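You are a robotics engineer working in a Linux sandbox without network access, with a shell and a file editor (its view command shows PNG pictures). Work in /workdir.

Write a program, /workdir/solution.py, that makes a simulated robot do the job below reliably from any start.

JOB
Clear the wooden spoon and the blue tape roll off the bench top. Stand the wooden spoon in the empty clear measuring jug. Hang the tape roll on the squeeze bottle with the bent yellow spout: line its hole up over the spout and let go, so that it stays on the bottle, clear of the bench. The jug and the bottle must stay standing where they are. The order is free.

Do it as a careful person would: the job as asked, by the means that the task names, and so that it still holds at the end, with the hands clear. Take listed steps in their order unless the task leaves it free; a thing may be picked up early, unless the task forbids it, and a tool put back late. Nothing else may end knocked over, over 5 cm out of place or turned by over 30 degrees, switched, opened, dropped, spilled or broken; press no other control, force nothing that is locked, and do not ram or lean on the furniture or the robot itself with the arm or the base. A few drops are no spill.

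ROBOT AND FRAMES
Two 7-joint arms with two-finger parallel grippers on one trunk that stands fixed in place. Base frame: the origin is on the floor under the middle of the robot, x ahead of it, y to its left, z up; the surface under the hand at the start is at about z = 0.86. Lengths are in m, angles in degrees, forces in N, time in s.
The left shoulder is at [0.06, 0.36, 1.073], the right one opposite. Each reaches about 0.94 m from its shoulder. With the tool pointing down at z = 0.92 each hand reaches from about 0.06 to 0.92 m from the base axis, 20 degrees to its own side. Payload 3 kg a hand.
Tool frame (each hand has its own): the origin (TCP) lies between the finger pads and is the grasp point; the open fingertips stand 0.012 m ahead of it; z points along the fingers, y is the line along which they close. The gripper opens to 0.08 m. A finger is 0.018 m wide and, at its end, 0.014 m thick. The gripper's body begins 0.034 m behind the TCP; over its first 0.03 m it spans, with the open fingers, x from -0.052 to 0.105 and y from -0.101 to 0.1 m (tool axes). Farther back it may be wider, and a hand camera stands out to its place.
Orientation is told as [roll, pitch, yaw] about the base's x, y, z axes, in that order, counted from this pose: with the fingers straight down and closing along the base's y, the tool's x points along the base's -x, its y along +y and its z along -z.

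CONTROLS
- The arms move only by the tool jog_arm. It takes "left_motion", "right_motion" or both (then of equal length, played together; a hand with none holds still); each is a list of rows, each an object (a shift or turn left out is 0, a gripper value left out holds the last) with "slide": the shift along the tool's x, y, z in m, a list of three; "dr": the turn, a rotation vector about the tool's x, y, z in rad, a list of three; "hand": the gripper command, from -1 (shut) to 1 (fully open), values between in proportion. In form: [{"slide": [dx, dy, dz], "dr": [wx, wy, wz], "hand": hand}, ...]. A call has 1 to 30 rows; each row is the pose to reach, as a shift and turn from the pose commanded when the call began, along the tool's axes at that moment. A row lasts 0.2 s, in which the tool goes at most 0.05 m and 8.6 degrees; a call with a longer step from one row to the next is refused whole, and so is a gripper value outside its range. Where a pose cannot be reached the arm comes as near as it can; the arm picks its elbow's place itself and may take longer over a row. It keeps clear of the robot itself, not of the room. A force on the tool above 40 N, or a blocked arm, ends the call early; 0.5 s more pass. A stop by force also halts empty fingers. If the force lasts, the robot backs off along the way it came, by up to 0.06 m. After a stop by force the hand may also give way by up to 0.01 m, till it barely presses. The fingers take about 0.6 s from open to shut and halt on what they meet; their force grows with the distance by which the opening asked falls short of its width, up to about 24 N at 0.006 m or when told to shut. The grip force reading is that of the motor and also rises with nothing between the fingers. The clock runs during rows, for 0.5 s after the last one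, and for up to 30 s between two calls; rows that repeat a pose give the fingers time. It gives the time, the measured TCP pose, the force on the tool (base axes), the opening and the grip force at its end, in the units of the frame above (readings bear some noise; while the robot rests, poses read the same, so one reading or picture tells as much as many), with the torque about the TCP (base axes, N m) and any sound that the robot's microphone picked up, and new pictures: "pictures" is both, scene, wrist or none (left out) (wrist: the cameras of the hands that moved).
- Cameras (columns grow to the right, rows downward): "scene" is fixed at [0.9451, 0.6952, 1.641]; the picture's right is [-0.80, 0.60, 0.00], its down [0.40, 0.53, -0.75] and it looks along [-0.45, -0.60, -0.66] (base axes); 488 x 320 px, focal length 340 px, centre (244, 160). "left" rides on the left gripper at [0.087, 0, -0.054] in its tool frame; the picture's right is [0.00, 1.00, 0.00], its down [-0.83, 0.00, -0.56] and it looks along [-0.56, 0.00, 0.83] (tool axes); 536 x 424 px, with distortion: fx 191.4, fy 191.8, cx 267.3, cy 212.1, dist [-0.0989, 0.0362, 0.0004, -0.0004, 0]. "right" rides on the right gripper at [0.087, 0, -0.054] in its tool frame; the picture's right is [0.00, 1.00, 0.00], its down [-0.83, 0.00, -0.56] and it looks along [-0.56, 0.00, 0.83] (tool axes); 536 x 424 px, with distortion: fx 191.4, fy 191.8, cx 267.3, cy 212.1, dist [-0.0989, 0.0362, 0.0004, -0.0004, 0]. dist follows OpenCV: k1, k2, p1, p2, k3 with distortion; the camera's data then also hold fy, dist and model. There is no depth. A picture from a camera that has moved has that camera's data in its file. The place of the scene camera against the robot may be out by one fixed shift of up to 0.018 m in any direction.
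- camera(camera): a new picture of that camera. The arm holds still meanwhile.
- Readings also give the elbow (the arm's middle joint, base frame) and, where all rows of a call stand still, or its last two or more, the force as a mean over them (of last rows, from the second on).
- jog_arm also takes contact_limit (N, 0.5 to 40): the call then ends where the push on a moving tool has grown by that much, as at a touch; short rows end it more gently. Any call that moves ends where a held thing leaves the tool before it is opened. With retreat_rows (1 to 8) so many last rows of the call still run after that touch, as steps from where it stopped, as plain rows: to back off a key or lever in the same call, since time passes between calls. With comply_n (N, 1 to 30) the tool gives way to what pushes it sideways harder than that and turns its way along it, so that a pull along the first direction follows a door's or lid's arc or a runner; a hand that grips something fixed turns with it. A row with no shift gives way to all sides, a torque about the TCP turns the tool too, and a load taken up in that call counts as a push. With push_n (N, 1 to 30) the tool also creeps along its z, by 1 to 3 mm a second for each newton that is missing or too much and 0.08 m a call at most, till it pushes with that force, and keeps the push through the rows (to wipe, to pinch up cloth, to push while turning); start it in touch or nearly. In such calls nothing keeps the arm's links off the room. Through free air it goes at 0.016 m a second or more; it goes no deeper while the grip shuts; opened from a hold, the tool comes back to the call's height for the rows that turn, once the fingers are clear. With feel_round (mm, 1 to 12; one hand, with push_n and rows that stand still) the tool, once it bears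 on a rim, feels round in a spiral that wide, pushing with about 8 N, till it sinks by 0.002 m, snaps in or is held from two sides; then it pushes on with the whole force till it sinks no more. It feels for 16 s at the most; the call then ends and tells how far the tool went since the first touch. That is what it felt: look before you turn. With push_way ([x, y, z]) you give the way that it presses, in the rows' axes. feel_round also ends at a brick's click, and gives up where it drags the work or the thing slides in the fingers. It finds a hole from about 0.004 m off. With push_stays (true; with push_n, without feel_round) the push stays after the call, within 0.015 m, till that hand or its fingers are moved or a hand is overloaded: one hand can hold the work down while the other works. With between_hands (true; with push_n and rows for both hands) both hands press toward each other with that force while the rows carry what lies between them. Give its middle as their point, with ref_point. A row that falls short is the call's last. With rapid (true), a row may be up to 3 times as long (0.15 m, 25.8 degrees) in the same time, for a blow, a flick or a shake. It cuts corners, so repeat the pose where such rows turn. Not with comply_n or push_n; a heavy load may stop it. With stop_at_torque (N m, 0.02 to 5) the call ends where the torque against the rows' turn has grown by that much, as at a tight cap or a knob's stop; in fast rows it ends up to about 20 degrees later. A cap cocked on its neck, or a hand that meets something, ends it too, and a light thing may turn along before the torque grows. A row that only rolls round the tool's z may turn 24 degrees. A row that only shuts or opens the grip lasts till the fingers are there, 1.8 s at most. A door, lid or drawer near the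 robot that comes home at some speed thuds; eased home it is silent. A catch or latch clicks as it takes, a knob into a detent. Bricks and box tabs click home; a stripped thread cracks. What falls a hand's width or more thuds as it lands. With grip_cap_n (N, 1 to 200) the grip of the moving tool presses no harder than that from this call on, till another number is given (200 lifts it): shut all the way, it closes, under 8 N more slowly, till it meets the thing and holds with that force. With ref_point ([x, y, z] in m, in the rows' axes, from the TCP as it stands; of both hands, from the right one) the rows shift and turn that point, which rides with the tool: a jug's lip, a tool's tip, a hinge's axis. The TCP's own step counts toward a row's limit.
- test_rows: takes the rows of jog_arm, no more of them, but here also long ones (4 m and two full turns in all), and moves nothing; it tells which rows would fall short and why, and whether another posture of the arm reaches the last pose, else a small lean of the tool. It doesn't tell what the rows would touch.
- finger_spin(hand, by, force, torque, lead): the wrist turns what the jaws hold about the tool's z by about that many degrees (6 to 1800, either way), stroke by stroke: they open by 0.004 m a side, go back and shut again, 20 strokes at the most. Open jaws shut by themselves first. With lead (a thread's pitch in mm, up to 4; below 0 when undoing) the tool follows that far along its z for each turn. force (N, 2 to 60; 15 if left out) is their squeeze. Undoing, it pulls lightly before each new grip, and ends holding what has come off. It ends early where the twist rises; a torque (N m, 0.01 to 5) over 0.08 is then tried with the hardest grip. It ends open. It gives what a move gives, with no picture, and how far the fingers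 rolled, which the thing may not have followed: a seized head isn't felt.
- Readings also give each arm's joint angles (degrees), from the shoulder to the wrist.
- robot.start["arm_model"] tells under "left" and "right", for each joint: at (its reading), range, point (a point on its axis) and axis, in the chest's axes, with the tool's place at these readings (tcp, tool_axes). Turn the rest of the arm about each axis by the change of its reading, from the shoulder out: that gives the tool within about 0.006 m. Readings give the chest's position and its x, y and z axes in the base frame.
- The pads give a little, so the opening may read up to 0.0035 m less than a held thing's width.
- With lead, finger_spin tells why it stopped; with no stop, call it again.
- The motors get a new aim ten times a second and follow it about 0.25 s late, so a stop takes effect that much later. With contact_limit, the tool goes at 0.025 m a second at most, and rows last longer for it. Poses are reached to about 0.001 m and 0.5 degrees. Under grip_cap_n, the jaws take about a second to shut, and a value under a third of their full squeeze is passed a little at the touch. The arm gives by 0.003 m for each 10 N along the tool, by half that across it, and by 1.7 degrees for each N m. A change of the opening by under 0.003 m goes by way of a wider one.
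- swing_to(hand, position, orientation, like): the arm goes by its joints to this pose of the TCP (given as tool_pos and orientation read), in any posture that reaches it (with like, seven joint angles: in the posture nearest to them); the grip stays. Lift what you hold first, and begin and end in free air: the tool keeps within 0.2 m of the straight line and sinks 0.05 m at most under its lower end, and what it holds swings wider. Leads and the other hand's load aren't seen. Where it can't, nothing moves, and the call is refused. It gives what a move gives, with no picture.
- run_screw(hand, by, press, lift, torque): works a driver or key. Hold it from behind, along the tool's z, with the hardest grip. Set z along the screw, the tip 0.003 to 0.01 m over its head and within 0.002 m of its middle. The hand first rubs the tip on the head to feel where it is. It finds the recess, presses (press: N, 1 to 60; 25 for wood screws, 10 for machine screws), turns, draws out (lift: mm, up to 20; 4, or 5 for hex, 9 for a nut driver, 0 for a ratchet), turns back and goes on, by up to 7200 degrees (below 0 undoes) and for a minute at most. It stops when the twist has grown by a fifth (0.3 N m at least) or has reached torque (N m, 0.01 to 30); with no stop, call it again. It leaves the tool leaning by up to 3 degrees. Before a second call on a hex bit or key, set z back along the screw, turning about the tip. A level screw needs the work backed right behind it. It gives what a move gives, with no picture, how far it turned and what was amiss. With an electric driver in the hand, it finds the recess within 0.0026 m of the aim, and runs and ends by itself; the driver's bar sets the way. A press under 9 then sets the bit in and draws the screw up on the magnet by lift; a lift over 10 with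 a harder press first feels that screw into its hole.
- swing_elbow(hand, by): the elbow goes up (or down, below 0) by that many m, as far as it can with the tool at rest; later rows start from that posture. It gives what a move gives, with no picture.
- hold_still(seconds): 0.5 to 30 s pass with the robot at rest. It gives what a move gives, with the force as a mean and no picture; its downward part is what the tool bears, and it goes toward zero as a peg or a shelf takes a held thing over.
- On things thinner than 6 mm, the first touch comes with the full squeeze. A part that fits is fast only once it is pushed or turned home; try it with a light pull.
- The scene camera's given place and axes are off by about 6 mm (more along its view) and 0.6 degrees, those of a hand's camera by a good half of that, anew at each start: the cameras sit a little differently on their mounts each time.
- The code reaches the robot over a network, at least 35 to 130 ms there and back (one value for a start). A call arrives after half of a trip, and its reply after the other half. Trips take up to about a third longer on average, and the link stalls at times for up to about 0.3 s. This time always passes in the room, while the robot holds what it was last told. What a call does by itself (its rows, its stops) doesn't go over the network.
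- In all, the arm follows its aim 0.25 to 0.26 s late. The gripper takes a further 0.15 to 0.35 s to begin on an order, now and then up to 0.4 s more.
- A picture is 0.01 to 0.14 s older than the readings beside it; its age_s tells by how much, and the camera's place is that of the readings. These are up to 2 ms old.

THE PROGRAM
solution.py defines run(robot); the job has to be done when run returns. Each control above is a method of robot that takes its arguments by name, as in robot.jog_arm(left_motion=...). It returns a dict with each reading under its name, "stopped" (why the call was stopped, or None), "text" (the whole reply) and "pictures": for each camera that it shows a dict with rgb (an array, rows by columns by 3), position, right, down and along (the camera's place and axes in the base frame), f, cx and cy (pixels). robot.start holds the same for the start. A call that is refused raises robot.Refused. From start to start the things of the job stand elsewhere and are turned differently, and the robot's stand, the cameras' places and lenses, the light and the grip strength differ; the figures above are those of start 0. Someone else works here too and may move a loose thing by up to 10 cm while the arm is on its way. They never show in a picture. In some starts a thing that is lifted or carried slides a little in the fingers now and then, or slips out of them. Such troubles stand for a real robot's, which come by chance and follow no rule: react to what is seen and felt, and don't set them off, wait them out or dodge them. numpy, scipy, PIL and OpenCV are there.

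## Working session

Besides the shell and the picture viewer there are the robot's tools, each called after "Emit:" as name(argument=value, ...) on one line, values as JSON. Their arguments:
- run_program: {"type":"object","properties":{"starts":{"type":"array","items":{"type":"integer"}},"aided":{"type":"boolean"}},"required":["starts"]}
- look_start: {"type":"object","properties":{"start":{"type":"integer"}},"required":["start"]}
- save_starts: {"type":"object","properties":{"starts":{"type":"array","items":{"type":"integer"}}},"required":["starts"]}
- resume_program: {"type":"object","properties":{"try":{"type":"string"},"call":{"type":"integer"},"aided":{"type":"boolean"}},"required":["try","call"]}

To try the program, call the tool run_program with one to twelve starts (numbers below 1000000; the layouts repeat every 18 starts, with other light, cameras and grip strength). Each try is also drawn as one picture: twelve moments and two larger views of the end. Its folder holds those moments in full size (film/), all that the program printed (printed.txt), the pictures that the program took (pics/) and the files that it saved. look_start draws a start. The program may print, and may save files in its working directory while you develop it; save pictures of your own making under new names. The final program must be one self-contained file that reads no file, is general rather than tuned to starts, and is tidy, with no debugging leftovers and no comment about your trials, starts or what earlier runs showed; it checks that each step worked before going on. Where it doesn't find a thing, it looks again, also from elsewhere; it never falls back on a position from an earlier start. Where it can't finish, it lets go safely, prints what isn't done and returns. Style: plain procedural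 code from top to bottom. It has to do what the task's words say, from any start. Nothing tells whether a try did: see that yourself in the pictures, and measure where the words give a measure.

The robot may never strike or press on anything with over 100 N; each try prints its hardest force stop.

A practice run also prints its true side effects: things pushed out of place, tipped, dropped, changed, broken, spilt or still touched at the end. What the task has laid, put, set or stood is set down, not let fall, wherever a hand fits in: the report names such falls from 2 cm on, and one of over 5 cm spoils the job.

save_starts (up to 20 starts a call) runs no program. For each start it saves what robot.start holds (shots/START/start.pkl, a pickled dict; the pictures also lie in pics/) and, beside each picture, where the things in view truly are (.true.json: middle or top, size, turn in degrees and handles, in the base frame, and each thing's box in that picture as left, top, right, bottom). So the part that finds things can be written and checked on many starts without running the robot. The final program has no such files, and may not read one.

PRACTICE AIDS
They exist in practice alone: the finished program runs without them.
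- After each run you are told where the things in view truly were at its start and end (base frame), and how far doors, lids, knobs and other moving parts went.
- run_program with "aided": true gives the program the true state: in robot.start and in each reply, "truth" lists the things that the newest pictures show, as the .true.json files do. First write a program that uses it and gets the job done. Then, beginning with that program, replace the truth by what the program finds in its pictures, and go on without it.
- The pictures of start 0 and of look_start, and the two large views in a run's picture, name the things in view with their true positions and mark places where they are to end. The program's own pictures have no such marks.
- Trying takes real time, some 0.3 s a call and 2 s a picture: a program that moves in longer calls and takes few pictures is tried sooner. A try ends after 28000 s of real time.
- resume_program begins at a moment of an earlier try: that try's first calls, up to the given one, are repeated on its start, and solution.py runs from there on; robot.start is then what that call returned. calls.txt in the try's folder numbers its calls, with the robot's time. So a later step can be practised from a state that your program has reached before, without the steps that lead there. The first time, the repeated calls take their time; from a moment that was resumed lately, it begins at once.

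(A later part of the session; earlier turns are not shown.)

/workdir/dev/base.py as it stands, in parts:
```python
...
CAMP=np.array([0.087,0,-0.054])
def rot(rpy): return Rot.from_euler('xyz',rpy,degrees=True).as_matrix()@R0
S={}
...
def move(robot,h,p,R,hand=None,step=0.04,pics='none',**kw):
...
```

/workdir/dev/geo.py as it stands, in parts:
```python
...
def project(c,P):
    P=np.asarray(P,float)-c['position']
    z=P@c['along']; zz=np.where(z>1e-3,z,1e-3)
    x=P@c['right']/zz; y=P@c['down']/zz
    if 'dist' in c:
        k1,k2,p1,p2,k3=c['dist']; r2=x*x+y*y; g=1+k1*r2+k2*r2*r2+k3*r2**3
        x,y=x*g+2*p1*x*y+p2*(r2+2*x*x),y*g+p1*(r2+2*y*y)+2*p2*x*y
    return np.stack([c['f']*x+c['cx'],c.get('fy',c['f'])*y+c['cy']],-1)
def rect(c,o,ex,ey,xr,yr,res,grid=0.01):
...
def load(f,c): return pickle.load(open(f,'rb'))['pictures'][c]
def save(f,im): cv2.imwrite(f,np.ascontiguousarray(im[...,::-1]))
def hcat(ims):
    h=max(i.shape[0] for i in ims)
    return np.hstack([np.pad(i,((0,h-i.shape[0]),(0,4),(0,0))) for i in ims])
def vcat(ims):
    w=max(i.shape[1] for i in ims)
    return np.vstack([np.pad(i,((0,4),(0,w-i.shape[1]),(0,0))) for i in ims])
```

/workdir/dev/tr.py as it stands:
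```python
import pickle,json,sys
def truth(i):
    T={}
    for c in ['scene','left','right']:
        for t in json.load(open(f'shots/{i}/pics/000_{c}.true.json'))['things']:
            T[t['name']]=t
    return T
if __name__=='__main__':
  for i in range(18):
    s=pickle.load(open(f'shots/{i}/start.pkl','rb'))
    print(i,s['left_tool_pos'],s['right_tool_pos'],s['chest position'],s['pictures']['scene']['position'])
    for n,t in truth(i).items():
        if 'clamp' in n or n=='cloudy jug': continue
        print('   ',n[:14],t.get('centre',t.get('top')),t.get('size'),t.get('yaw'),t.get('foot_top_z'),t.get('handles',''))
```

View /workdir/dev/a.png

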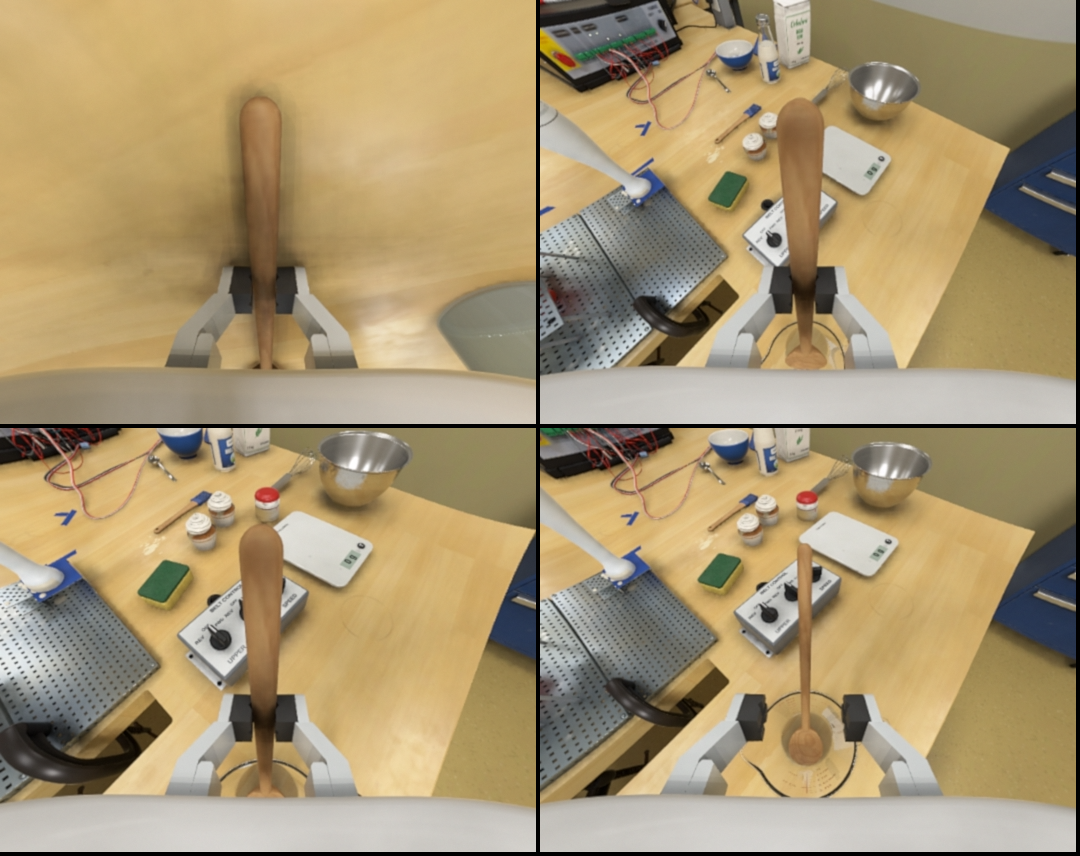

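```bash
cd /workdir; cat > dev/col.py <<'E'
from geo import *
from tr import truth
from scipy.spatial.transform import Rotation as Rot
def Rz(a): return Rot.from_euler('z',a,degrees=True).as_matrix()
def samp(c,L,P):
    uv=project(c,P); h,w=L.shape[:2]; ok=(uv[:,0]>0)&(uv[:,0]<w-1)&(uv[:,1]>0)&(uv[:,1]<h-1)
    return L[np.round(uv[ok,1]).astype(int),np.round(uv[ok,0]).astype(int)]
out={}
for i in range(18):
    s=pickle.load(open(f'shots/{i}/start.pkl','rb')); T=truth(i)
    for cam,c in s['pictures'].items():
        g=np.log(cv2.GaussianBlur(c['rgb'].astype(np.float32),(0,0),0.6)+6)
        L=np.stack([g[...,0]-g[...,1],g[...,2]-g[...,1],g[...,1]],-1)
        X,Y=np.meshgrid(np.arange(.5,.75,.01),np.arange(-.4,.45,.01)); Bn=samp(c,L,np.stack([X.ravel(),Y.ravel(),0*X.ravel()+.86],-1))
        ref=np.median(Bn,0); out.setdefault('ref'+cam[0],[]).append(ref)
        out.setdefault('benchspread',[]).append(np.percentile(Bn-ref,75,0)-np.percentile(Bn-ref,25,0))
        if cam=='scene': continue
        sp=T['wooden spoon']; b=T['wash bottle']; F=Rz(b['yaw']+180); ax=np.array(b['centre'])-.015*F[:,0]; ax[2]=.86
        P={'bowl':sp['centre']+np.outer(np.linspace(.08,.13,9),Rz(sp['yaw'])[:,0]),'handle':sp['centre']+np.outer(np.linspace(-.13,.04,19),Rz(sp['yaw'])[:,0]),
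           'cap':ax+np.array([[0,0,z] for z in np.linspace(.148,.16,5)]),'spout':ax+np.array([[.015,0,.2085],[.03,0,.207],[.04,0,.202],[.05,0,.191]])@F.T,
           'body':ax+np.array([[0,0,z] for z in np.linspace(.02,.08,7)]),'tape':T['masking tape roll']['centre']+np.array([[.05*np.cos(a),.05*np.sin(a),.009] for a in np.arange(0,6.28,.4)]),
           'floor':np.array([[x,y,0] for x in (.4,.5) for y in (-.4,-.3,.3,.4)])}
        for k,p in P.items():
            v=samp(c,L,p)
            if len(v): out.setdefault(k,[]).append(np.median(v,0)-ref)
np.set_printoptions(precision=2,suppress=True,linewidth=150)
for k,v in out.items():
    v=np.array(v); print(k,len(v),*[f'{n}: {np.percentile(v[:,j],[0,10,50,90,100])}' for j,n in enumerate('abl')])
E
python3 dev/col.py
cat > dev/t1.py <<'E'
from geo import *
ims=[]
for i in (8,13,15,16):
    s=pickle.load(open(f'shots/{i}/start.pkl','rb'))
    for cam in ('left','scene'):
        ims.append(rect(s['pictures'][cam],[0,0,.86],[0,-1,0],[1,0,0],(-.8,.1),(.45,1.2),0.0024,grid=0))
save('dev/a.png',vcat([hcat(ims[0::2]),hcat(ims[1::2])]))
E
python3 dev/t1.py
```

```text
refs 18 a: [0.07 0.12 0.13 0.16 0.16] b: [-0.4  -0.4  -0.35 -0.3  -0.27] l: [5.05 5.09 5.24 5.32 5.37]
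benchspread 54 a: [0.02 0.03 0.03 0.04 0.07] b: [0.06 0.07 0.09 0.12 0.14] l: [0.07 0.08 0.11 0.16 0.34]
refr 18 a: [0.07 0.11 0.14 0.18 0.2 ] b: [-0.43 -0.42 -0.38 -0.35 -0.3 ] l: [5.07 5.11 5.24 5.34 5.4 ]
bowl 36 a: [0.09 0.1  0.11 0.12 0.14] b: [-0.04 -0.04 -0.02  0.    0.04] l: [-0.36 -0.34 -0.3  -0.25 -0.21]
handle 36 a: [0.04 0.06 0.09 0.11 0.14] b: [-0.07 -0.04 -0.01  0.02  0.04] l: [-0.54 -0.39 -0.29 -0.25 -0.23]
cap 34 a: [-0.01 -0.    0.    0.01  0.05] b: [-0.7  -0.5  -0.41 -0.34 -0.16] l: [-0.72 -0.3  -0.08  0.01  0.04]
spout 32 a: [-0.19 -0.07 -0.01  0.01  0.02] b: [-0.36 -0.3  -0.16  0.02  0.35] l: [-0.65 -0.42 -0.11  0.01  0.06]
body 36 a: [-0.17 -0.16 -0.14 -0.12 -0.11] b: [0.19 0.21 0.27 0.3  0.34] l: [-0.45 -0.38 -0.31 -0.16 -0.08]
tape 35 a: [-0.99 -0.9  -0.73 -0.4  -0.17] b: [0.38 0.72 0.89 0.94 0.95] l: [-0.66 -0.61 -0.52 -0.44 -0.3 ]
floor 36 a: [-0.01 -0.    0.01  0.02  0.03] b: [-0.11 -0.07 -0.06 -0.04 -0.02] l: [-0.62 -0.57 -0.43 -0.01  0.  ]
refl 18 a: [0.11 0.13 0.14 0.18 0.21] b: [-0.43 -0.42 -0.37 -0.35 -0.35] l: [4.95 5.12 5.22 5.33 5.44]
```

View /workdir/dev/a.png

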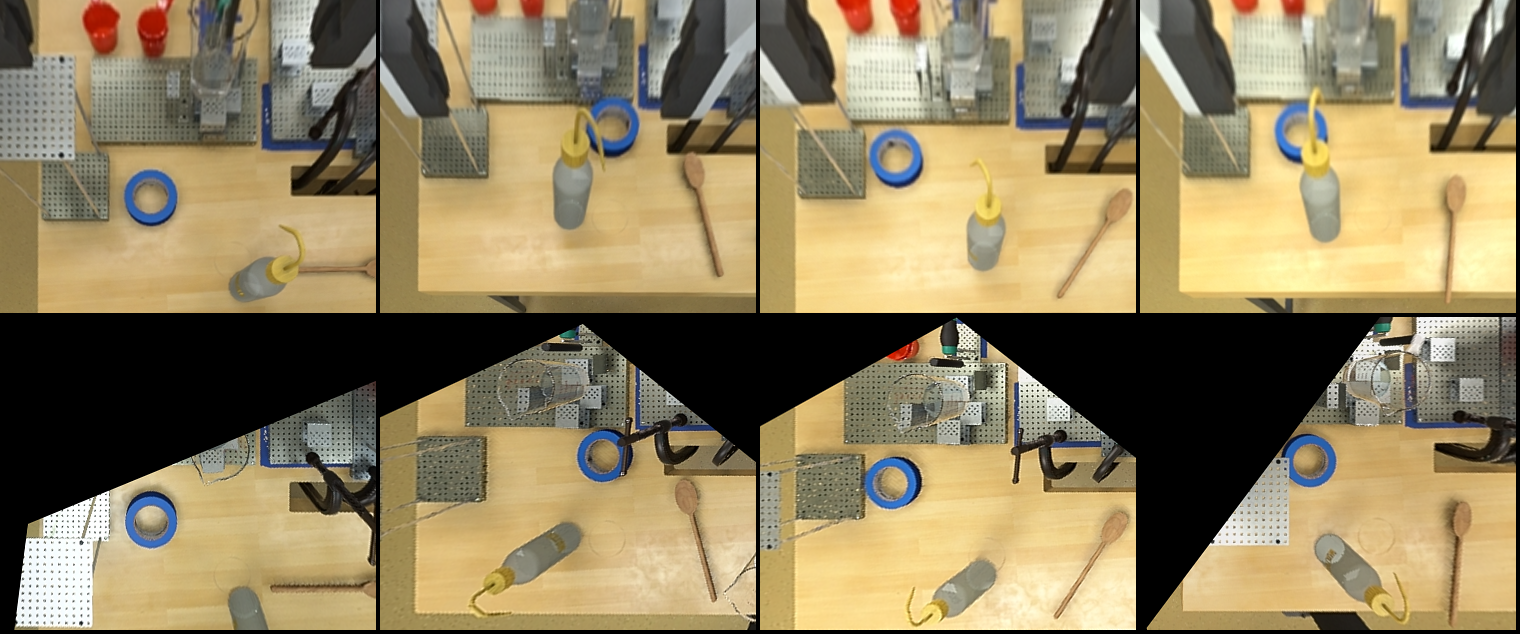

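```bash
cd /workdir; cat > dev/t1.py <<'E'
from geo import *
from scipy import ndimage as ni
cs=[pickle.load(open('shots/7/start.pkl','rb'))['pictures']['right'],load('runs/003_start0/L0.pkl','left'),load('runs/010_start3/B.pkl','right')]
rows=[]
for c in cs:
    g=np.log(cv2.GaussianBlur(c['rgb'].astype(np.float32),(0,0),0.6)+6)
    L=np.stack([g[...,0]-g[...,1],g[...,2]-g[...,1],g[...,1]],-1)
    m=(L[...,0]>0.03)&(L[...,0]<0.25)&(L[...,1]<-0.22)&(L[...,1]>-0.6); m&=L[...,2]>np.median(L[...,2][m])
    a,b,l=np.moveaxis(L-np.median(L[m],0),-1,0)
    sp=np.clip((a-0.02)/0.08,0,1); ye=np.clip((-b-0.1)/0.2,0,1); bl=np.clip((b-a-0.6)/0.4,0,1); gr=np.clip((b-a-0.15)/0.15,0,1)*(1-bl)
    im=np.stack([np.maximum(sp,ye),np.maximum(ye,gr*0.5),np.maximum(bl,gr*0.5)],-1)
    H=[ni.gaussian_filter(l,1.2,order=o) for o in((0,2),(1,1),(2,0))]
    r=np.abs(H[0]+H[2])/2+np.hypot((H[0]-H[2])/2,H[1])
    rows.append([(im*255).astype(np.uint8),np.repeat((np.clip(r/0.06,0,1)*255).astype(np.uint8)[...,None],3,-1)])
save('dev/a.png',vcat([hcat([r[0] for r in rows]),hcat([r[1] for r in rows])]))
E
python3 dev/t1.py
```

```text
(no output)
```

View /workdir/dev/a.png

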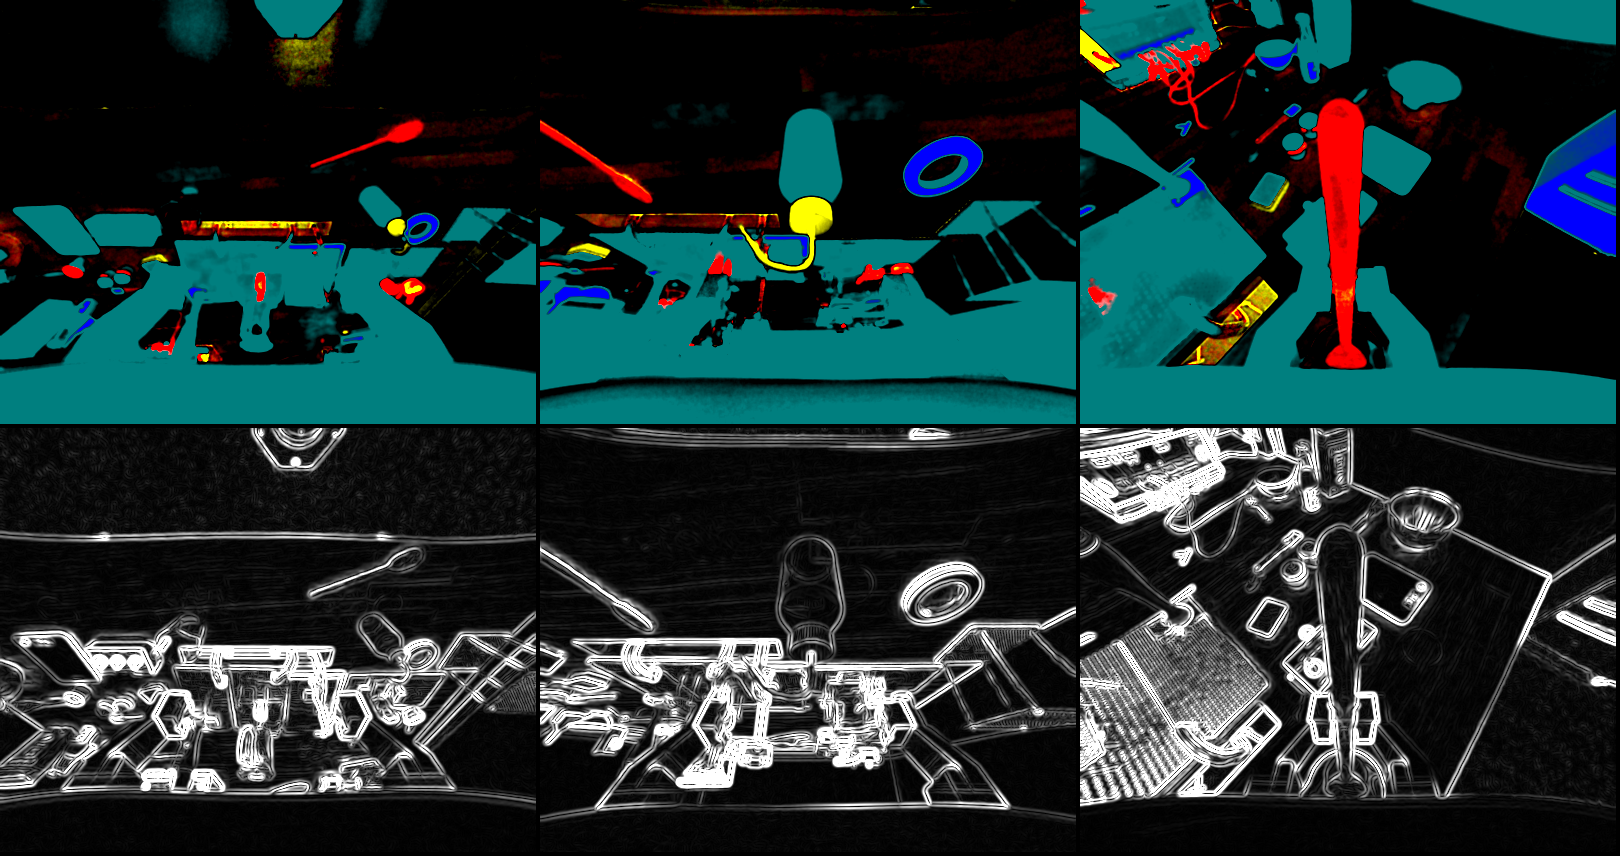

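```bash
cd /workdir; cat dev/base.py > solution.py; cat >> solution.py <<'E'
def run(robot):
    S['r']=robot.start; out=[dict(robot.start)]
    R=rot([0,18,0])
    for h,cp in [('right',[0.62,-0.42,1.29]),('left',[0.62,0.10,1.29]),('left',[0.66,0.46,1.29]),('right',[0.62,-0.10,1.29])]:
        r=move(robot,h,np.array(cp)-R@CAMP,R,hand=1)
        c=robot.camera(camera=h); r=dict(r); r['pictures']=c['pictures']; r['truth']=c['truth']; out.append(r)
    pickle.dump(out,open('survey.pkl','wb'))
E
```

```text
(no output)
```

Emit:
run_program(starts=[19,20,22,23,25,26,28,31,33,34], aided=true)

```text
start 19: the program ran to its end; ended at 8 s after 8 calls; force stops 0; side effects: none; picture: runs/011_start19/film.png
truly, at the start (base frame, m): wooden spoon middle [0.783, -0.043, 0.868], turned -97.0 degrees; cloudy jug top [0.607, -0.212, 0.864], turned 15.0 degrees; masking tape roll middle [0.611, 0.215, 0.869], turned -138.0 degrees; wash bottle middle [0.779, 0.188, 0.965], turned -121.0 degrees; cloudy measuring jug middle [0.594, -0.215, 0.915], turned 15.0 degrees
truly, at the end (base frame, m): wooden spoon middle [0.783, -0.043, 0.868], turned -97.0 degrees; cloudy jug top [0.607, -0.212, 0.864], turned 15.0 degrees; masking tape roll middle [0.611, 0.215, 0.869], turned -138.0 degrees; wash bottle middle [0.779, 0.188, 0.965], turned -121.0 degrees; cloudy measuring jug middle [0.594, -0.215, 0.915], turned 15.0 degrees; upright clamp handle middle [0.957, 0.019, 1.062], slid to 0.0 (shut 0.0, open -0.043); upright clamp screw middle [0.968, 0.018, 0.986], turned to 7.3 degrees (shut 0.0, open 3700.0); dispenser trigger middle [1.087, -0.22, 1.057], turned to -0.0 degrees (shut 0.0, open 8.0)
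truly, parts that move: upper belt switch turns from -50 (shut) to 50 (open) degrees: 0 at the start, 0 to 0 on the way, 0 at the end; lower belt switch turns from -50 (shut) to 50 (open) degrees: 0 at the start, 0 to 0 on the way, 0 at the end; belt speed switch turns from -45 (shut) to 45 (open) degrees: -45 at the start, -45 to -45 on the way, -45 at the end; upright clamp handle slides from 0 (shut) to -43 (open) mm: 0 at the start, 0 to 0 on the way, 0 at the end; upright clamp screw turns from 0 (shut) to 3700 (open) degrees: 7.3 at the start, 7.3 to 7.3 on the way, 7.3 at the end; dispenser trigger turns from 0 (shut) to 8 (open) degrees: -0 at the start, -0 to -0 on the way, -0 at the end

start 20: the program ran to its end; ended at 9 s after 8 calls; force stops 0; side effects: none; picture: runs/011_start20/film.png
truly, at the start (base frame, m): wooden spoon middle [0.49, -0.005, 0.868], turned -75.0 degrees; masking tape roll middle [0.534, 0.344, 0.869], turned 104.0 degrees; wash bottle middle [0.641, 0.177, 0.965], turned -95.0 degrees; upright clamp handle middle [0.807, 0.069, 1.062], slid to 0.0 (shut 0.0, open -0.043); cloudy measuring jug middle [0.487, -0.413, 0.915], turned -17.0 degrees; upright clamp screw middle [0.818, 0.068, 0.986], turned to 7.3 degrees (shut 0.0, open 3700.0); transparent beaker middle [0.919, 0.307, 0.946], turned 157.0 degrees
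truly, at the end (base frame, m): wooden spoon middle [0.49, -0.005, 0.868], turned -75.0 degrees; masking tape roll middle [0.534, 0.344, 0.869], turned 104.0 degrees; wash bottle middle [0.641, 0.177, 0.965], turned -95.0 degrees; dispenser trigger middle [0.937, -0.17, 1.057], turned to -0.0 degrees (shut 0.0, open 8.0); upright clamp handle middle [0.807, 0.069, 1.062], slid to 0.0 (shut 0.0, open -0.043); transparent beaker middle [0.919, 0.307, 0.946], turned 157.0 degrees; batter dispenser middle [0.976, -0.15, 1.037], turned -153.0 degrees; upright clamp screw middle [0.818, 0.068, 0.986], turned to 7.3 degrees (shut 0.0, open 3700.0); right clamp middle [0.768, -0.273, 0.816], turned 98.0 degrees; cloudy measuring jug middle [0.487, -0.413, 0.915], turned -17.0 degrees; middle clamp middle [0.756, -0.047, 0.816], turned 52.0 degrees; upper belt switch middle [0.697, -0.529, 0.92], turned to 0.0 degrees (shut -50.0, open 50.0); stick blender middle [1.062, -0.398, 1.072], turned -90.0 degrees; upright clamp pad middle [0.818, 0.068, 0.882], slid to 0.0001 (shut -0.058, open 0.042); upright clamp middle [0.779, 0.067, 0.872], turned -89.0 degrees; measuring cup middle [1.011, -0.132, 0.89], turned -7.0 degrees
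truly, parts that move: upright clamp handle slides from 0 (shut) to -43 (open) mm: 0 at the start, 0 to 0 on the way, 0 at the end; upright clamp screw turns from 0 (shut) to 3700 (open) degrees: 7.3 at the start, 7.3 to 7.3 on the way, 7.3 at the end; upper belt switch turns from -50 (shut) to 50 (open) degrees: 0 at the start, 0 to 0 on the way, 0 at the end; lower belt switch turns from -50 (shut) to 50 (open) degrees: 0 at the start, 0 to 0 on the way, 0 at the end; belt speed switch turns from -45 (shut) to 45 (open) degrees: -45 at the start, -45 to -45 on the way, -45 at the end; dispenser trigger turns from 0 (shut) to 8 (open) degrees: -0 at the start, -0 to -0 on the way, -0 at the end; upright clamp pad slides from -58 (shut) to 42 (open) mm: 0.1 at the start, 0.1 to 0.1 on the way, 0.1 at the end

start 22: the program ran to its end; ended at 10 s after 8 calls; force stops 0; side effects: none; picture: runs/011_start22/film.png
truly, at the start (base frame, m): wooden spoon middle [0.717, -0.019, 0.868], turned -48.0 degrees; cloudy jug top [0.68, -0.431, 0.864], turned -31.0 degrees; masking tape roll middle [0.621, 0.449, 0.869], turned -155.0 degrees; wash bottle middle [0.57, 0.29, 0.965], turned 62.0 degrees
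truly, at the end (base frame, m): wooden spoon middle [0.717, -0.019, 0.868], turned -48.0 degrees; cloudy jug top [0.68, -0.431, 0.864], turned -31.0 degrees; masking tape roll middle [0.621, 0.449, 0.869], turned -155.0 degrees; wash bottle middle [0.57, 0.29, 0.965], turned 62.0 degrees; cloudy measuring jug middle [0.669, -0.424, 0.915], turned -31.0 degrees; upright clamp handle middle [0.957, 0.069, 1.062], slid to 0.0 (shut 0.0, open -0.043); dispenser trigger middle [1.087, -0.17, 1.057], turned to -0.0 degrees (shut 0.0, open 8.0); upright clamp screw middle [0.968, 0.068, 0.986], turned to 7.3 degrees (shut 0.0, open 3700.0)
truly, parts that move: upper belt switch turns from -50 (shut) to 50 (open) degrees: 0 at the start, 0 to 0 on the way, 0 at the end; lower belt switch turns from -50 (shut) to 50 (open) degrees: 0 at the start, 0 to 0 on the way, 0 at the end; belt speed switch turns from -45 (shut) to 45 (open) degrees: -45 at the start, -45 to -45 on the way, -45 at the end; upright clamp handle slides from 0 (shut) to -43 (open) mm: 0 at the start, 0 to 0 on the way, 0 at the end; upright clamp screw turns from 0 (shut) to 3700 (open) degrees: 7.3 at the start, 7.3 to 7.3 on the way, 7.3 at the end; upright clamp pad slides from -58 (shut) to 42 (open) mm: 0.1 at the start, 0.1 to 0.1 on the way, 0.1 at the end; dispenser trigger turns from 0 (shut) to 8 (open) degrees: -0 at the start, -0 to -0 on the way, -0 at the end

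start 23: the program ran to its end; ended at 10 s after 8 calls; force stops 0; side effects: none; picture: runs/011_start23/film.png
truly, at the start (base frame, m): wooden spoon middle [0.732, -0.047, 0.868], turned -91.0 degrees; cloudy jug top [0.575, -0.185, 0.864], turned 21.0 degrees; masking tape roll middle [0.743, 0.331, 0.869], turned -23.0 degrees; wash bottle middle [0.592, 0.005, 0.965], turned -108.0 degrees; cloudy measuring jug middle [0.563, -0.19, 0.915], turned 21.0 degrees
truly, at the end (base frame, m): wooden spoon middle [0.732, -0.047, 0.868], turned -91.0 degrees; cloudy jug top [0.575, -0.185, 0.864], turned 21.0 degrees; masking tape roll middle [0.743, 0.331, 0.869], turned -23.0 degrees; wash bottle middle [0.592, 0.005, 0.965], turned -108.0 degrees; cloudy measuring jug middle [0.563, -0.19, 0.915], turned 21.0 degrees; upright clamp handle middle [0.907, 0.019, 1.062], slid to 0.0 (shut 0.0, open -0.043); dispenser trigger middle [1.037, -0.22, 1.057], turned to -0.0 degrees (shut 0.0, open 8.0); upright clamp screw middle [0.918, 0.018, 0.986], turned to 7.3 degrees (shut 0.0, open 3700.0); transparent beaker middle [1.019, 0.257, 0.946], turned 157.0 degrees; middle clamp middle [0.856, -0.097, 0.816], turned 52.0 degrees; batter dispenser middle [1.076, -0.199, 1.037], turned -153.0 degrees; right clamp middle [0.868, -0.323, 0.816], turned 98.0 degrees
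truly, parts that move: upper belt switch turns from -50 (shut) to 50 (open) degrees: 0 at the start, 0 to 0 on the way, 0 at the end; lower belt switch turns from -50 (shut) to 50 (open) degrees: 0 at the start, 0 to 0 on the way, 0 at the end; belt speed switch turns from -45 (shut) to 45 (open) degrees: -45 at the start, -45 to -45 on the way, -45 at the end; dispenser trigger turns from 0 (shut) to 8 (open) degrees: -0 at the start, -0 to -0 on the way, -0 at the end; upright clamp handle slides from 0 (shut) to -43 (open) mm: 0 at the start, 0 to 0 on the way, 0 at the end; upright clamp screw turns from 0 (shut) to 3700 (open) degrees: 7.3 at the start, 7.3 to 7.3 on the way, 7.3 at the end; upright clamp pad slides from -58 (shut) to 42 (open) mm: 0.1 at the start, 0.1 to 0.1 on the way, 0.1 at the end

start 25: the program ran to its end; ended at 9 s after 8 calls; force stops 0; side effects: none; picture: runs/011_start25/film.png
truly, at the start (base frame, m): wooden spoon middle [0.589, 0.099, 0.868], turned 113.0 degrees; cloudy jug top [0.751, -0.391, 0.864], turned 113.0 degrees; masking tape roll middle [0.862, 0.377, 0.869], turned -140.0 degrees; wash bottle middle [0.753, 0.163, 0.965], turned -179.0 degrees
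truly, at the end (base frame, m): wooden spoon middle [0.589, 0.099, 0.868], turned 113.0 degrees; cloudy jug top [0.751, -0.391, 0.864], turned 113.0 degrees; masking tape roll middle [0.862, 0.377, 0.869], turned -140.0 degrees; wash bottle middle [0.753, 0.163, 0.965], turned -179.0 degrees; cloudy measuring jug middle [0.756, -0.403, 0.915], turned 113.0 degrees; upright clamp handle middle [0.957, 0.019, 1.062], slid to 0.0 (shut 0.0, open -0.043); upright clamp screw middle [0.968, 0.018, 0.986], turned to 7.3 degrees (shut 0.0, open 3700.0); dispenser trigger middle [1.087, -0.22, 1.057], turned to -0.0 degrees (shut 0.0, open 8.0)
truly, parts that move: upper belt switch turns from -50 (shut) to 50 (open) degrees: 0 at the start, 0 to 0 on the way, 0 at the end; lower belt switch turns from -50 (shut) to 50 (open) degrees: 0 at the start, 0 to 0 on the way, 0 at the end; belt speed switch turns from -45 (shut) to 45 (open) degrees: -45 at the start, -45 to -45 on the way, -45 at the end; upright clamp handle slides from 0 (shut) to -43 (open) mm: 0 at the start, 0 to 0 on the way, 0 at the end; upright clamp screw turns from 0 (shut) to 3700 (open) degrees: 7.3 at the start, 7.3 to 7.3 on the way, 7.3 at the end; dispenser trigger turns from 0 (shut) to 8 (open) degrees: -0 at the start, -0 to -0 on the way, -0 at the end

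start 26: the program ran to its end; ended at 10 s after 8 calls; force stops 0; side effects: none; picture: runs/011_start26/film.png
truly, at the start (base frame, m): wooden spoon middle [0.558, 0.012, 0.868], turned -89.0 degrees; cloudy jug top [0.585, -0.247, 0.864], turned 3.0 degrees; masking tape roll middle [0.72, 0.443, 0.869], turned -150.0 degrees; wash bottle middle [0.532, 0.226, 0.965], turned -168.0 degrees; cloudy measuring jug middle [0.572, -0.248, 0.915], turned 3.0 degrees; upright clamp handle middle [0.857, 0.069, 1.062], slid to 0.0 (shut 0.0, open -0.043)
truly, at the end (base frame, m): wooden spoon middle [0.558, 0.012, 0.868], turned -89.0 degrees; cloudy jug top [0.585, -0.247, 0.864], turned 3.0 degrees; masking tape roll middle [0.72, 0.443, 0.869], turned -150.0 degrees; wash bottle middle [0.532, 0.226, 0.965], turned -168.0 degrees; cloudy measuring jug middle [0.572, -0.248, 0.915], turned 3.0 degrees; dispenser trigger middle [0.987, -0.17, 1.057], turned to -0.0 degrees (shut 0.0, open 8.0); upright clamp handle middle [0.857, 0.069, 1.062], slid to 0.0 (shut 0.0, open -0.043); transparent beaker middle [0.969, 0.307, 0.946], turned 157.0 degrees; upright clamp screw middle [0.868, 0.068, 0.986], turned to 7.3 degrees (shut 0.0, open 3700.0); batter dispenser middle [1.026, -0.15, 1.037], turned -153.0 degrees; right clamp middle [0.818, -0.273, 0.816], turned 98.0 degrees; middle clamp middle [0.806, -0.047, 0.816], turned 52.0 degrees; upper belt switch middle [0.747, -0.529, 0.92], turned to 0.0 degrees (shut -50.0, open 50.0)
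truly, parts that move: upright clamp handle slides from 0 (shut) to -43 (open) mm: 0 at the start, 0 to 0 on the way, 0 at the end; upper belt switch turns from -50 (shut) to 50 (open) degrees: 0 at the start, 0 to 0 on the way, 0 at the end; lower belt switch turns from -50 (shut) to 50 (open) degrees: 0 at the start, 0 to 0 on the way, 0 at the end; belt speed switch turns from -45 (shut) to 45 (open) degrees: -45 at the start, -45 to -45 on the way, -45 at the end; blender button slides from 0 (shut) to 3 (open) mm: -0 at the start, -0 to -0 on the way, -0 at the end; dispenser trigger turns from 0 (shut) to 8 (open) degrees: -0 at the start, -0 to -0 on the way, -0 at the end; upright clamp screw turns from 0 (shut) to 3700 (open) degrees: 7.3 at the start, 7.3 to 7.3 on the way, 7.3 at the end; upright clamp pad slides from -58 (shut) to 42 (open) mm: 0.1 at the start, 0.1 to 0.1 on the way, 0.1 at the end

start 28: the program ran to its end; ended at 11 s after 8 calls; force stops 0; side effects: none; picture: runs/011_start28/film.png
truly, at the start (base frame, m): wooden spoon middle [0.601, 0.088, 0.868], turned -41.0 degrees; cloudy jug top [0.699, -0.253, 0.864], turned 79.0 degrees; masking tape roll middle [0.755, 0.367, 0.869], turned 148.0 degrees; wash bottle middle [0.78, 0.199, 0.965], turned -90.0 degrees; cloudy measuring jug middle [0.696, -0.266, 0.915], turned 79.0 degrees
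truly, at the end (base frame, m): wooden spoon middle [0.601, 0.088, 0.868], turned -41.0 degrees; cloudy jug top [0.699, -0.253, 0.864], turned 79.0 degrees; masking tape roll middle [0.755, 0.367, 0.869], turned 148.0 degrees; wash bottle middle [0.78, 0.199, 0.965], turned -90.0 degrees; cloudy measuring jug middle [0.696, -0.266, 0.915], turned 79.0 degrees; upright clamp handle middle [0.957, 0.069, 1.062], slid to 0.0 (shut 0.0, open -0.043); dispenser trigger middle [1.087, -0.17, 1.057], turned to -0.0 degrees (shut 0.0, open 8.0); upright clamp screw middle [0.968, 0.068, 0.986], turned to 7.3 degrees (shut 0.0, open 3700.0)
truly, parts that move: upper belt switch turns from -50 (shut) to 50 (open) degrees: 0 at the start, 0 to 0 on the way, 0 at the end; lower belt switch turns from -50 (shut) to 50 (open) degrees: 0 at the start, 0 to 0 on the way, 0 at the end; belt speed switch turns from -45 (shut) to 45 (open) degrees: -45 at the start, -45 to -45 on the way, -45 at the end; upright clamp handle slides from 0 (shut) to -43 (open) mm: 0 at the start, 0 to 0 on the way, 0 at the end; upright clamp screw turns from 0 (shut) to 3700 (open) degrees: 7.3 at the start, 7.3 to 7.3 on the way, 7.3 at the end; dispenser trigger turns from 0 (shut) to 8 (open) degrees: -0 at the start, -0 to -0 on the way, -0 at the end

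start 31: the program ran to its end; ended at 11 s after 8 calls; force stops 0; side effects: none; picture: runs/011_start31/film.png
truly, at the start (base frame, m): wooden spoon middle [0.681, 0.027, 0.868], turned 15.0 degrees; cloudy jug top [0.628, -0.144, 0.864], turned 89.0 degrees; masking tape roll middle [0.883, 0.249, 0.869], turned 32.0 degrees; wash bottle middle [0.673, 0.338, 0.965], turned 40.0 degrees; cloudy measuring jug middle [0.628, -0.157, 0.915], turned 89.0 degrees
truly, at the end (base frame, m): wooden spoon middle [0.681, 0.027, 0.868], turned 15.0 degrees; cloudy jug top [0.628, -0.144, 0.864], turned 89.0 degrees; masking tape roll middle [0.883, 0.249, 0.869], turned 32.0 degrees; wash bottle middle [0.673, 0.338, 0.965], turned 40.0 degrees; cloudy measuring jug middle [0.628, -0.157, 0.915], turned 89.0 degrees; upright clamp handle middle [0.957, 0.069, 1.062], slid to 0.0 (shut 0.0, open -0.043); upright clamp screw middle [0.968, 0.068, 0.986], turned to 7.3 degrees (shut 0.0, open 3700.0)
truly, parts that move: upper belt switch turns from -50 (shut) to 50 (open) degrees: 0 at the start, 0 to 0 on the way, 0 at the end; lower belt switch turns from -50 (shut) to 50 (open) degrees: 0 at the start, 0 to 0 on the way, 0 at the end; belt speed switch turns from -45 (shut) to 45 (open) degrees: -45 at the start, -45 to -45 on the way, -45 at the end; upright clamp handle slides from 0 (shut) to -43 (open) mm: 0 at the start, 0 to 0 on the way, 0 at the end; upright clamp screw turns from 0 (shut) to 3700 (open) degrees: 7.3 at the start, 7.3 to 7.3 on the way, 7.3 at the end

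start 33: the program ran to its end; ended at 10 s after 8 calls; force stops 0; side effects: none; picture: runs/011_start33/film.png
truly, at the start (base frame, m): wooden spoon middle [0.61, 0.002, 0.868], turned -33.0 degrees; cloudy jug top [0.574, -0.263, 0.864], turned -70.0 degrees; masking tape roll middle [0.808, 0.465, 0.869], turned -53.0 degrees; wash bottle middle [0.598, 0.268, 0.965], turned -154.0 degrees; cloudy measuring jug middle [0.569, -0.251, 0.915], turned -70.0 degrees
truly, at the end (base frame, m): wooden spoon middle [0.61, 0.002, 0.868], turned -33.0 degrees; cloudy jug top [0.574, -0.263, 0.864], turned -70.0 degrees; masking tape roll middle [0.808, 0.465, 0.869], turned -53.0 degrees; wash bottle middle [0.598, 0.268, 0.965], turned -154.0 degrees; cloudy measuring jug middle [0.569, -0.251, 0.915], turned -70.0 degrees; upright clamp handle middle [0.907, 0.069, 1.062], slid to 0.0 (shut 0.0, open -0.043); dispenser trigger middle [1.037, -0.17, 1.057], turned to -0.0 degrees (shut 0.0, open 8.0); upright clamp screw middle [0.918, 0.068, 0.986], turned to 7.3 degrees (shut 0.0, open 3700.0); transparent beaker middle [1.019, 0.307, 0.946], turned 157.0 degrees; right clamp middle [0.868, -0.273, 0.816], turned 98.0 degrees; upper belt switch middle [0.797, -0.529, 0.92], turned to 0.0 degrees (shut -50.0, open 50.0); batter dispenser middle [1.076, -0.15, 1.037], turned -153.0 degrees
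truly, parts that move: upper belt switch turns from -50 (shut) to 50 (open) degrees: 0 at the start, 0 to 0 on the way, 0 at the end; lower belt switch turns from -50 (shut) to 50 (open) degrees: 0 at the start, 0 to 0 on the way, 0 at the end; belt speed switch turns from -45 (shut) to 45 (open) degrees: -45 at the start, -45 to -45 on the way, -45 at the end; upright clamp handle slides from 0 (shut) to -43 (open) mm: 0 at the start, 0 to 0 on the way, 0 at the end; upright clamp screw turns from 0 (shut) to 3700 (open) degrees: 7.3 at the start, 7.3 to 7.3 on the way, 7.3 at the end; upright clamp pad slides from -58 (shut) to 42 (open) mm: 0.1 at the start, 0.1 to 0.1 on the way, 0.1 at the end; dispenser trigger turns from 0 (shut) to 8 (open) degrees: -0 at the start, -0 to -0 on the way, -0 at the end

start 34: the program ran to its end; ended at 11 s after 8 calls; force stops 0; side effects: none; picture: runs/011_start34/film.png
truly, at the start (base frame, m): wooden spoon middle [0.619, 0.064, 0.868], turned -4.0 degrees; cloudy jug top [0.718, -0.347, 0.864], turned 52.0 degrees; masking tape roll middle [0.865, 0.418, 0.869], turned 70.0 degrees; wash bottle middle [0.666, 0.359, 0.965], turned 167.0 degrees
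truly, at the end (base frame, m): wooden spoon middle [0.619, 0.064, 0.868], turned -4.0 degrees; cloudy jug top [0.718, -0.347, 0.864], turned 52.0 degrees; masking tape roll middle [0.865, 0.418, 0.869], turned 70.0 degrees; wash bottle middle [0.666, 0.359, 0.965], turned 167.0 degrees; cloudy measuring jug middle [0.71, -0.358, 0.915], turned 52.0 degrees; upright clamp handle middle [0.957, 0.069, 1.062], slid to 0.0 (shut 0.0, open -0.043); dispenser trigger middle [1.087, -0.17, 1.057], turned to -0.0 degrees (shut 0.0, open 8.0); upright clamp screw middle [0.968, 0.068, 0.986], turned to 7.3 degrees (shut 0.0, open 3700.0)
truly, parts that move: upper belt switch turns from -50 (shut) to 50 (open) degrees: 0 at the start, 0 to 0 on the way, 0 at the end; lower belt switch turns from -50 (shut) to 50 (open) degrees: 0 at the start, 0 to 0 on the way, 0 at the end; belt speed switch turns from -45 (shut) to 45 (open) degrees: -45 at the start, -45 to -45 on the way, -45 at the end; upright clamp handle slides from 0 (shut) to -43 (open) mm: 0 at the start, 0 to 0 on the way, 0 at the end; upright clamp screw turns from 0 (shut) to 3700 (open) degrees: 7.3 at the start, 7.3 to 7.3 on the way, 7.3 at the end; dispenser trigger turns from 0 (shut) to 8 (open) degrees: -0 at the start, -0 to -0 on the way, -0 at the end
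```

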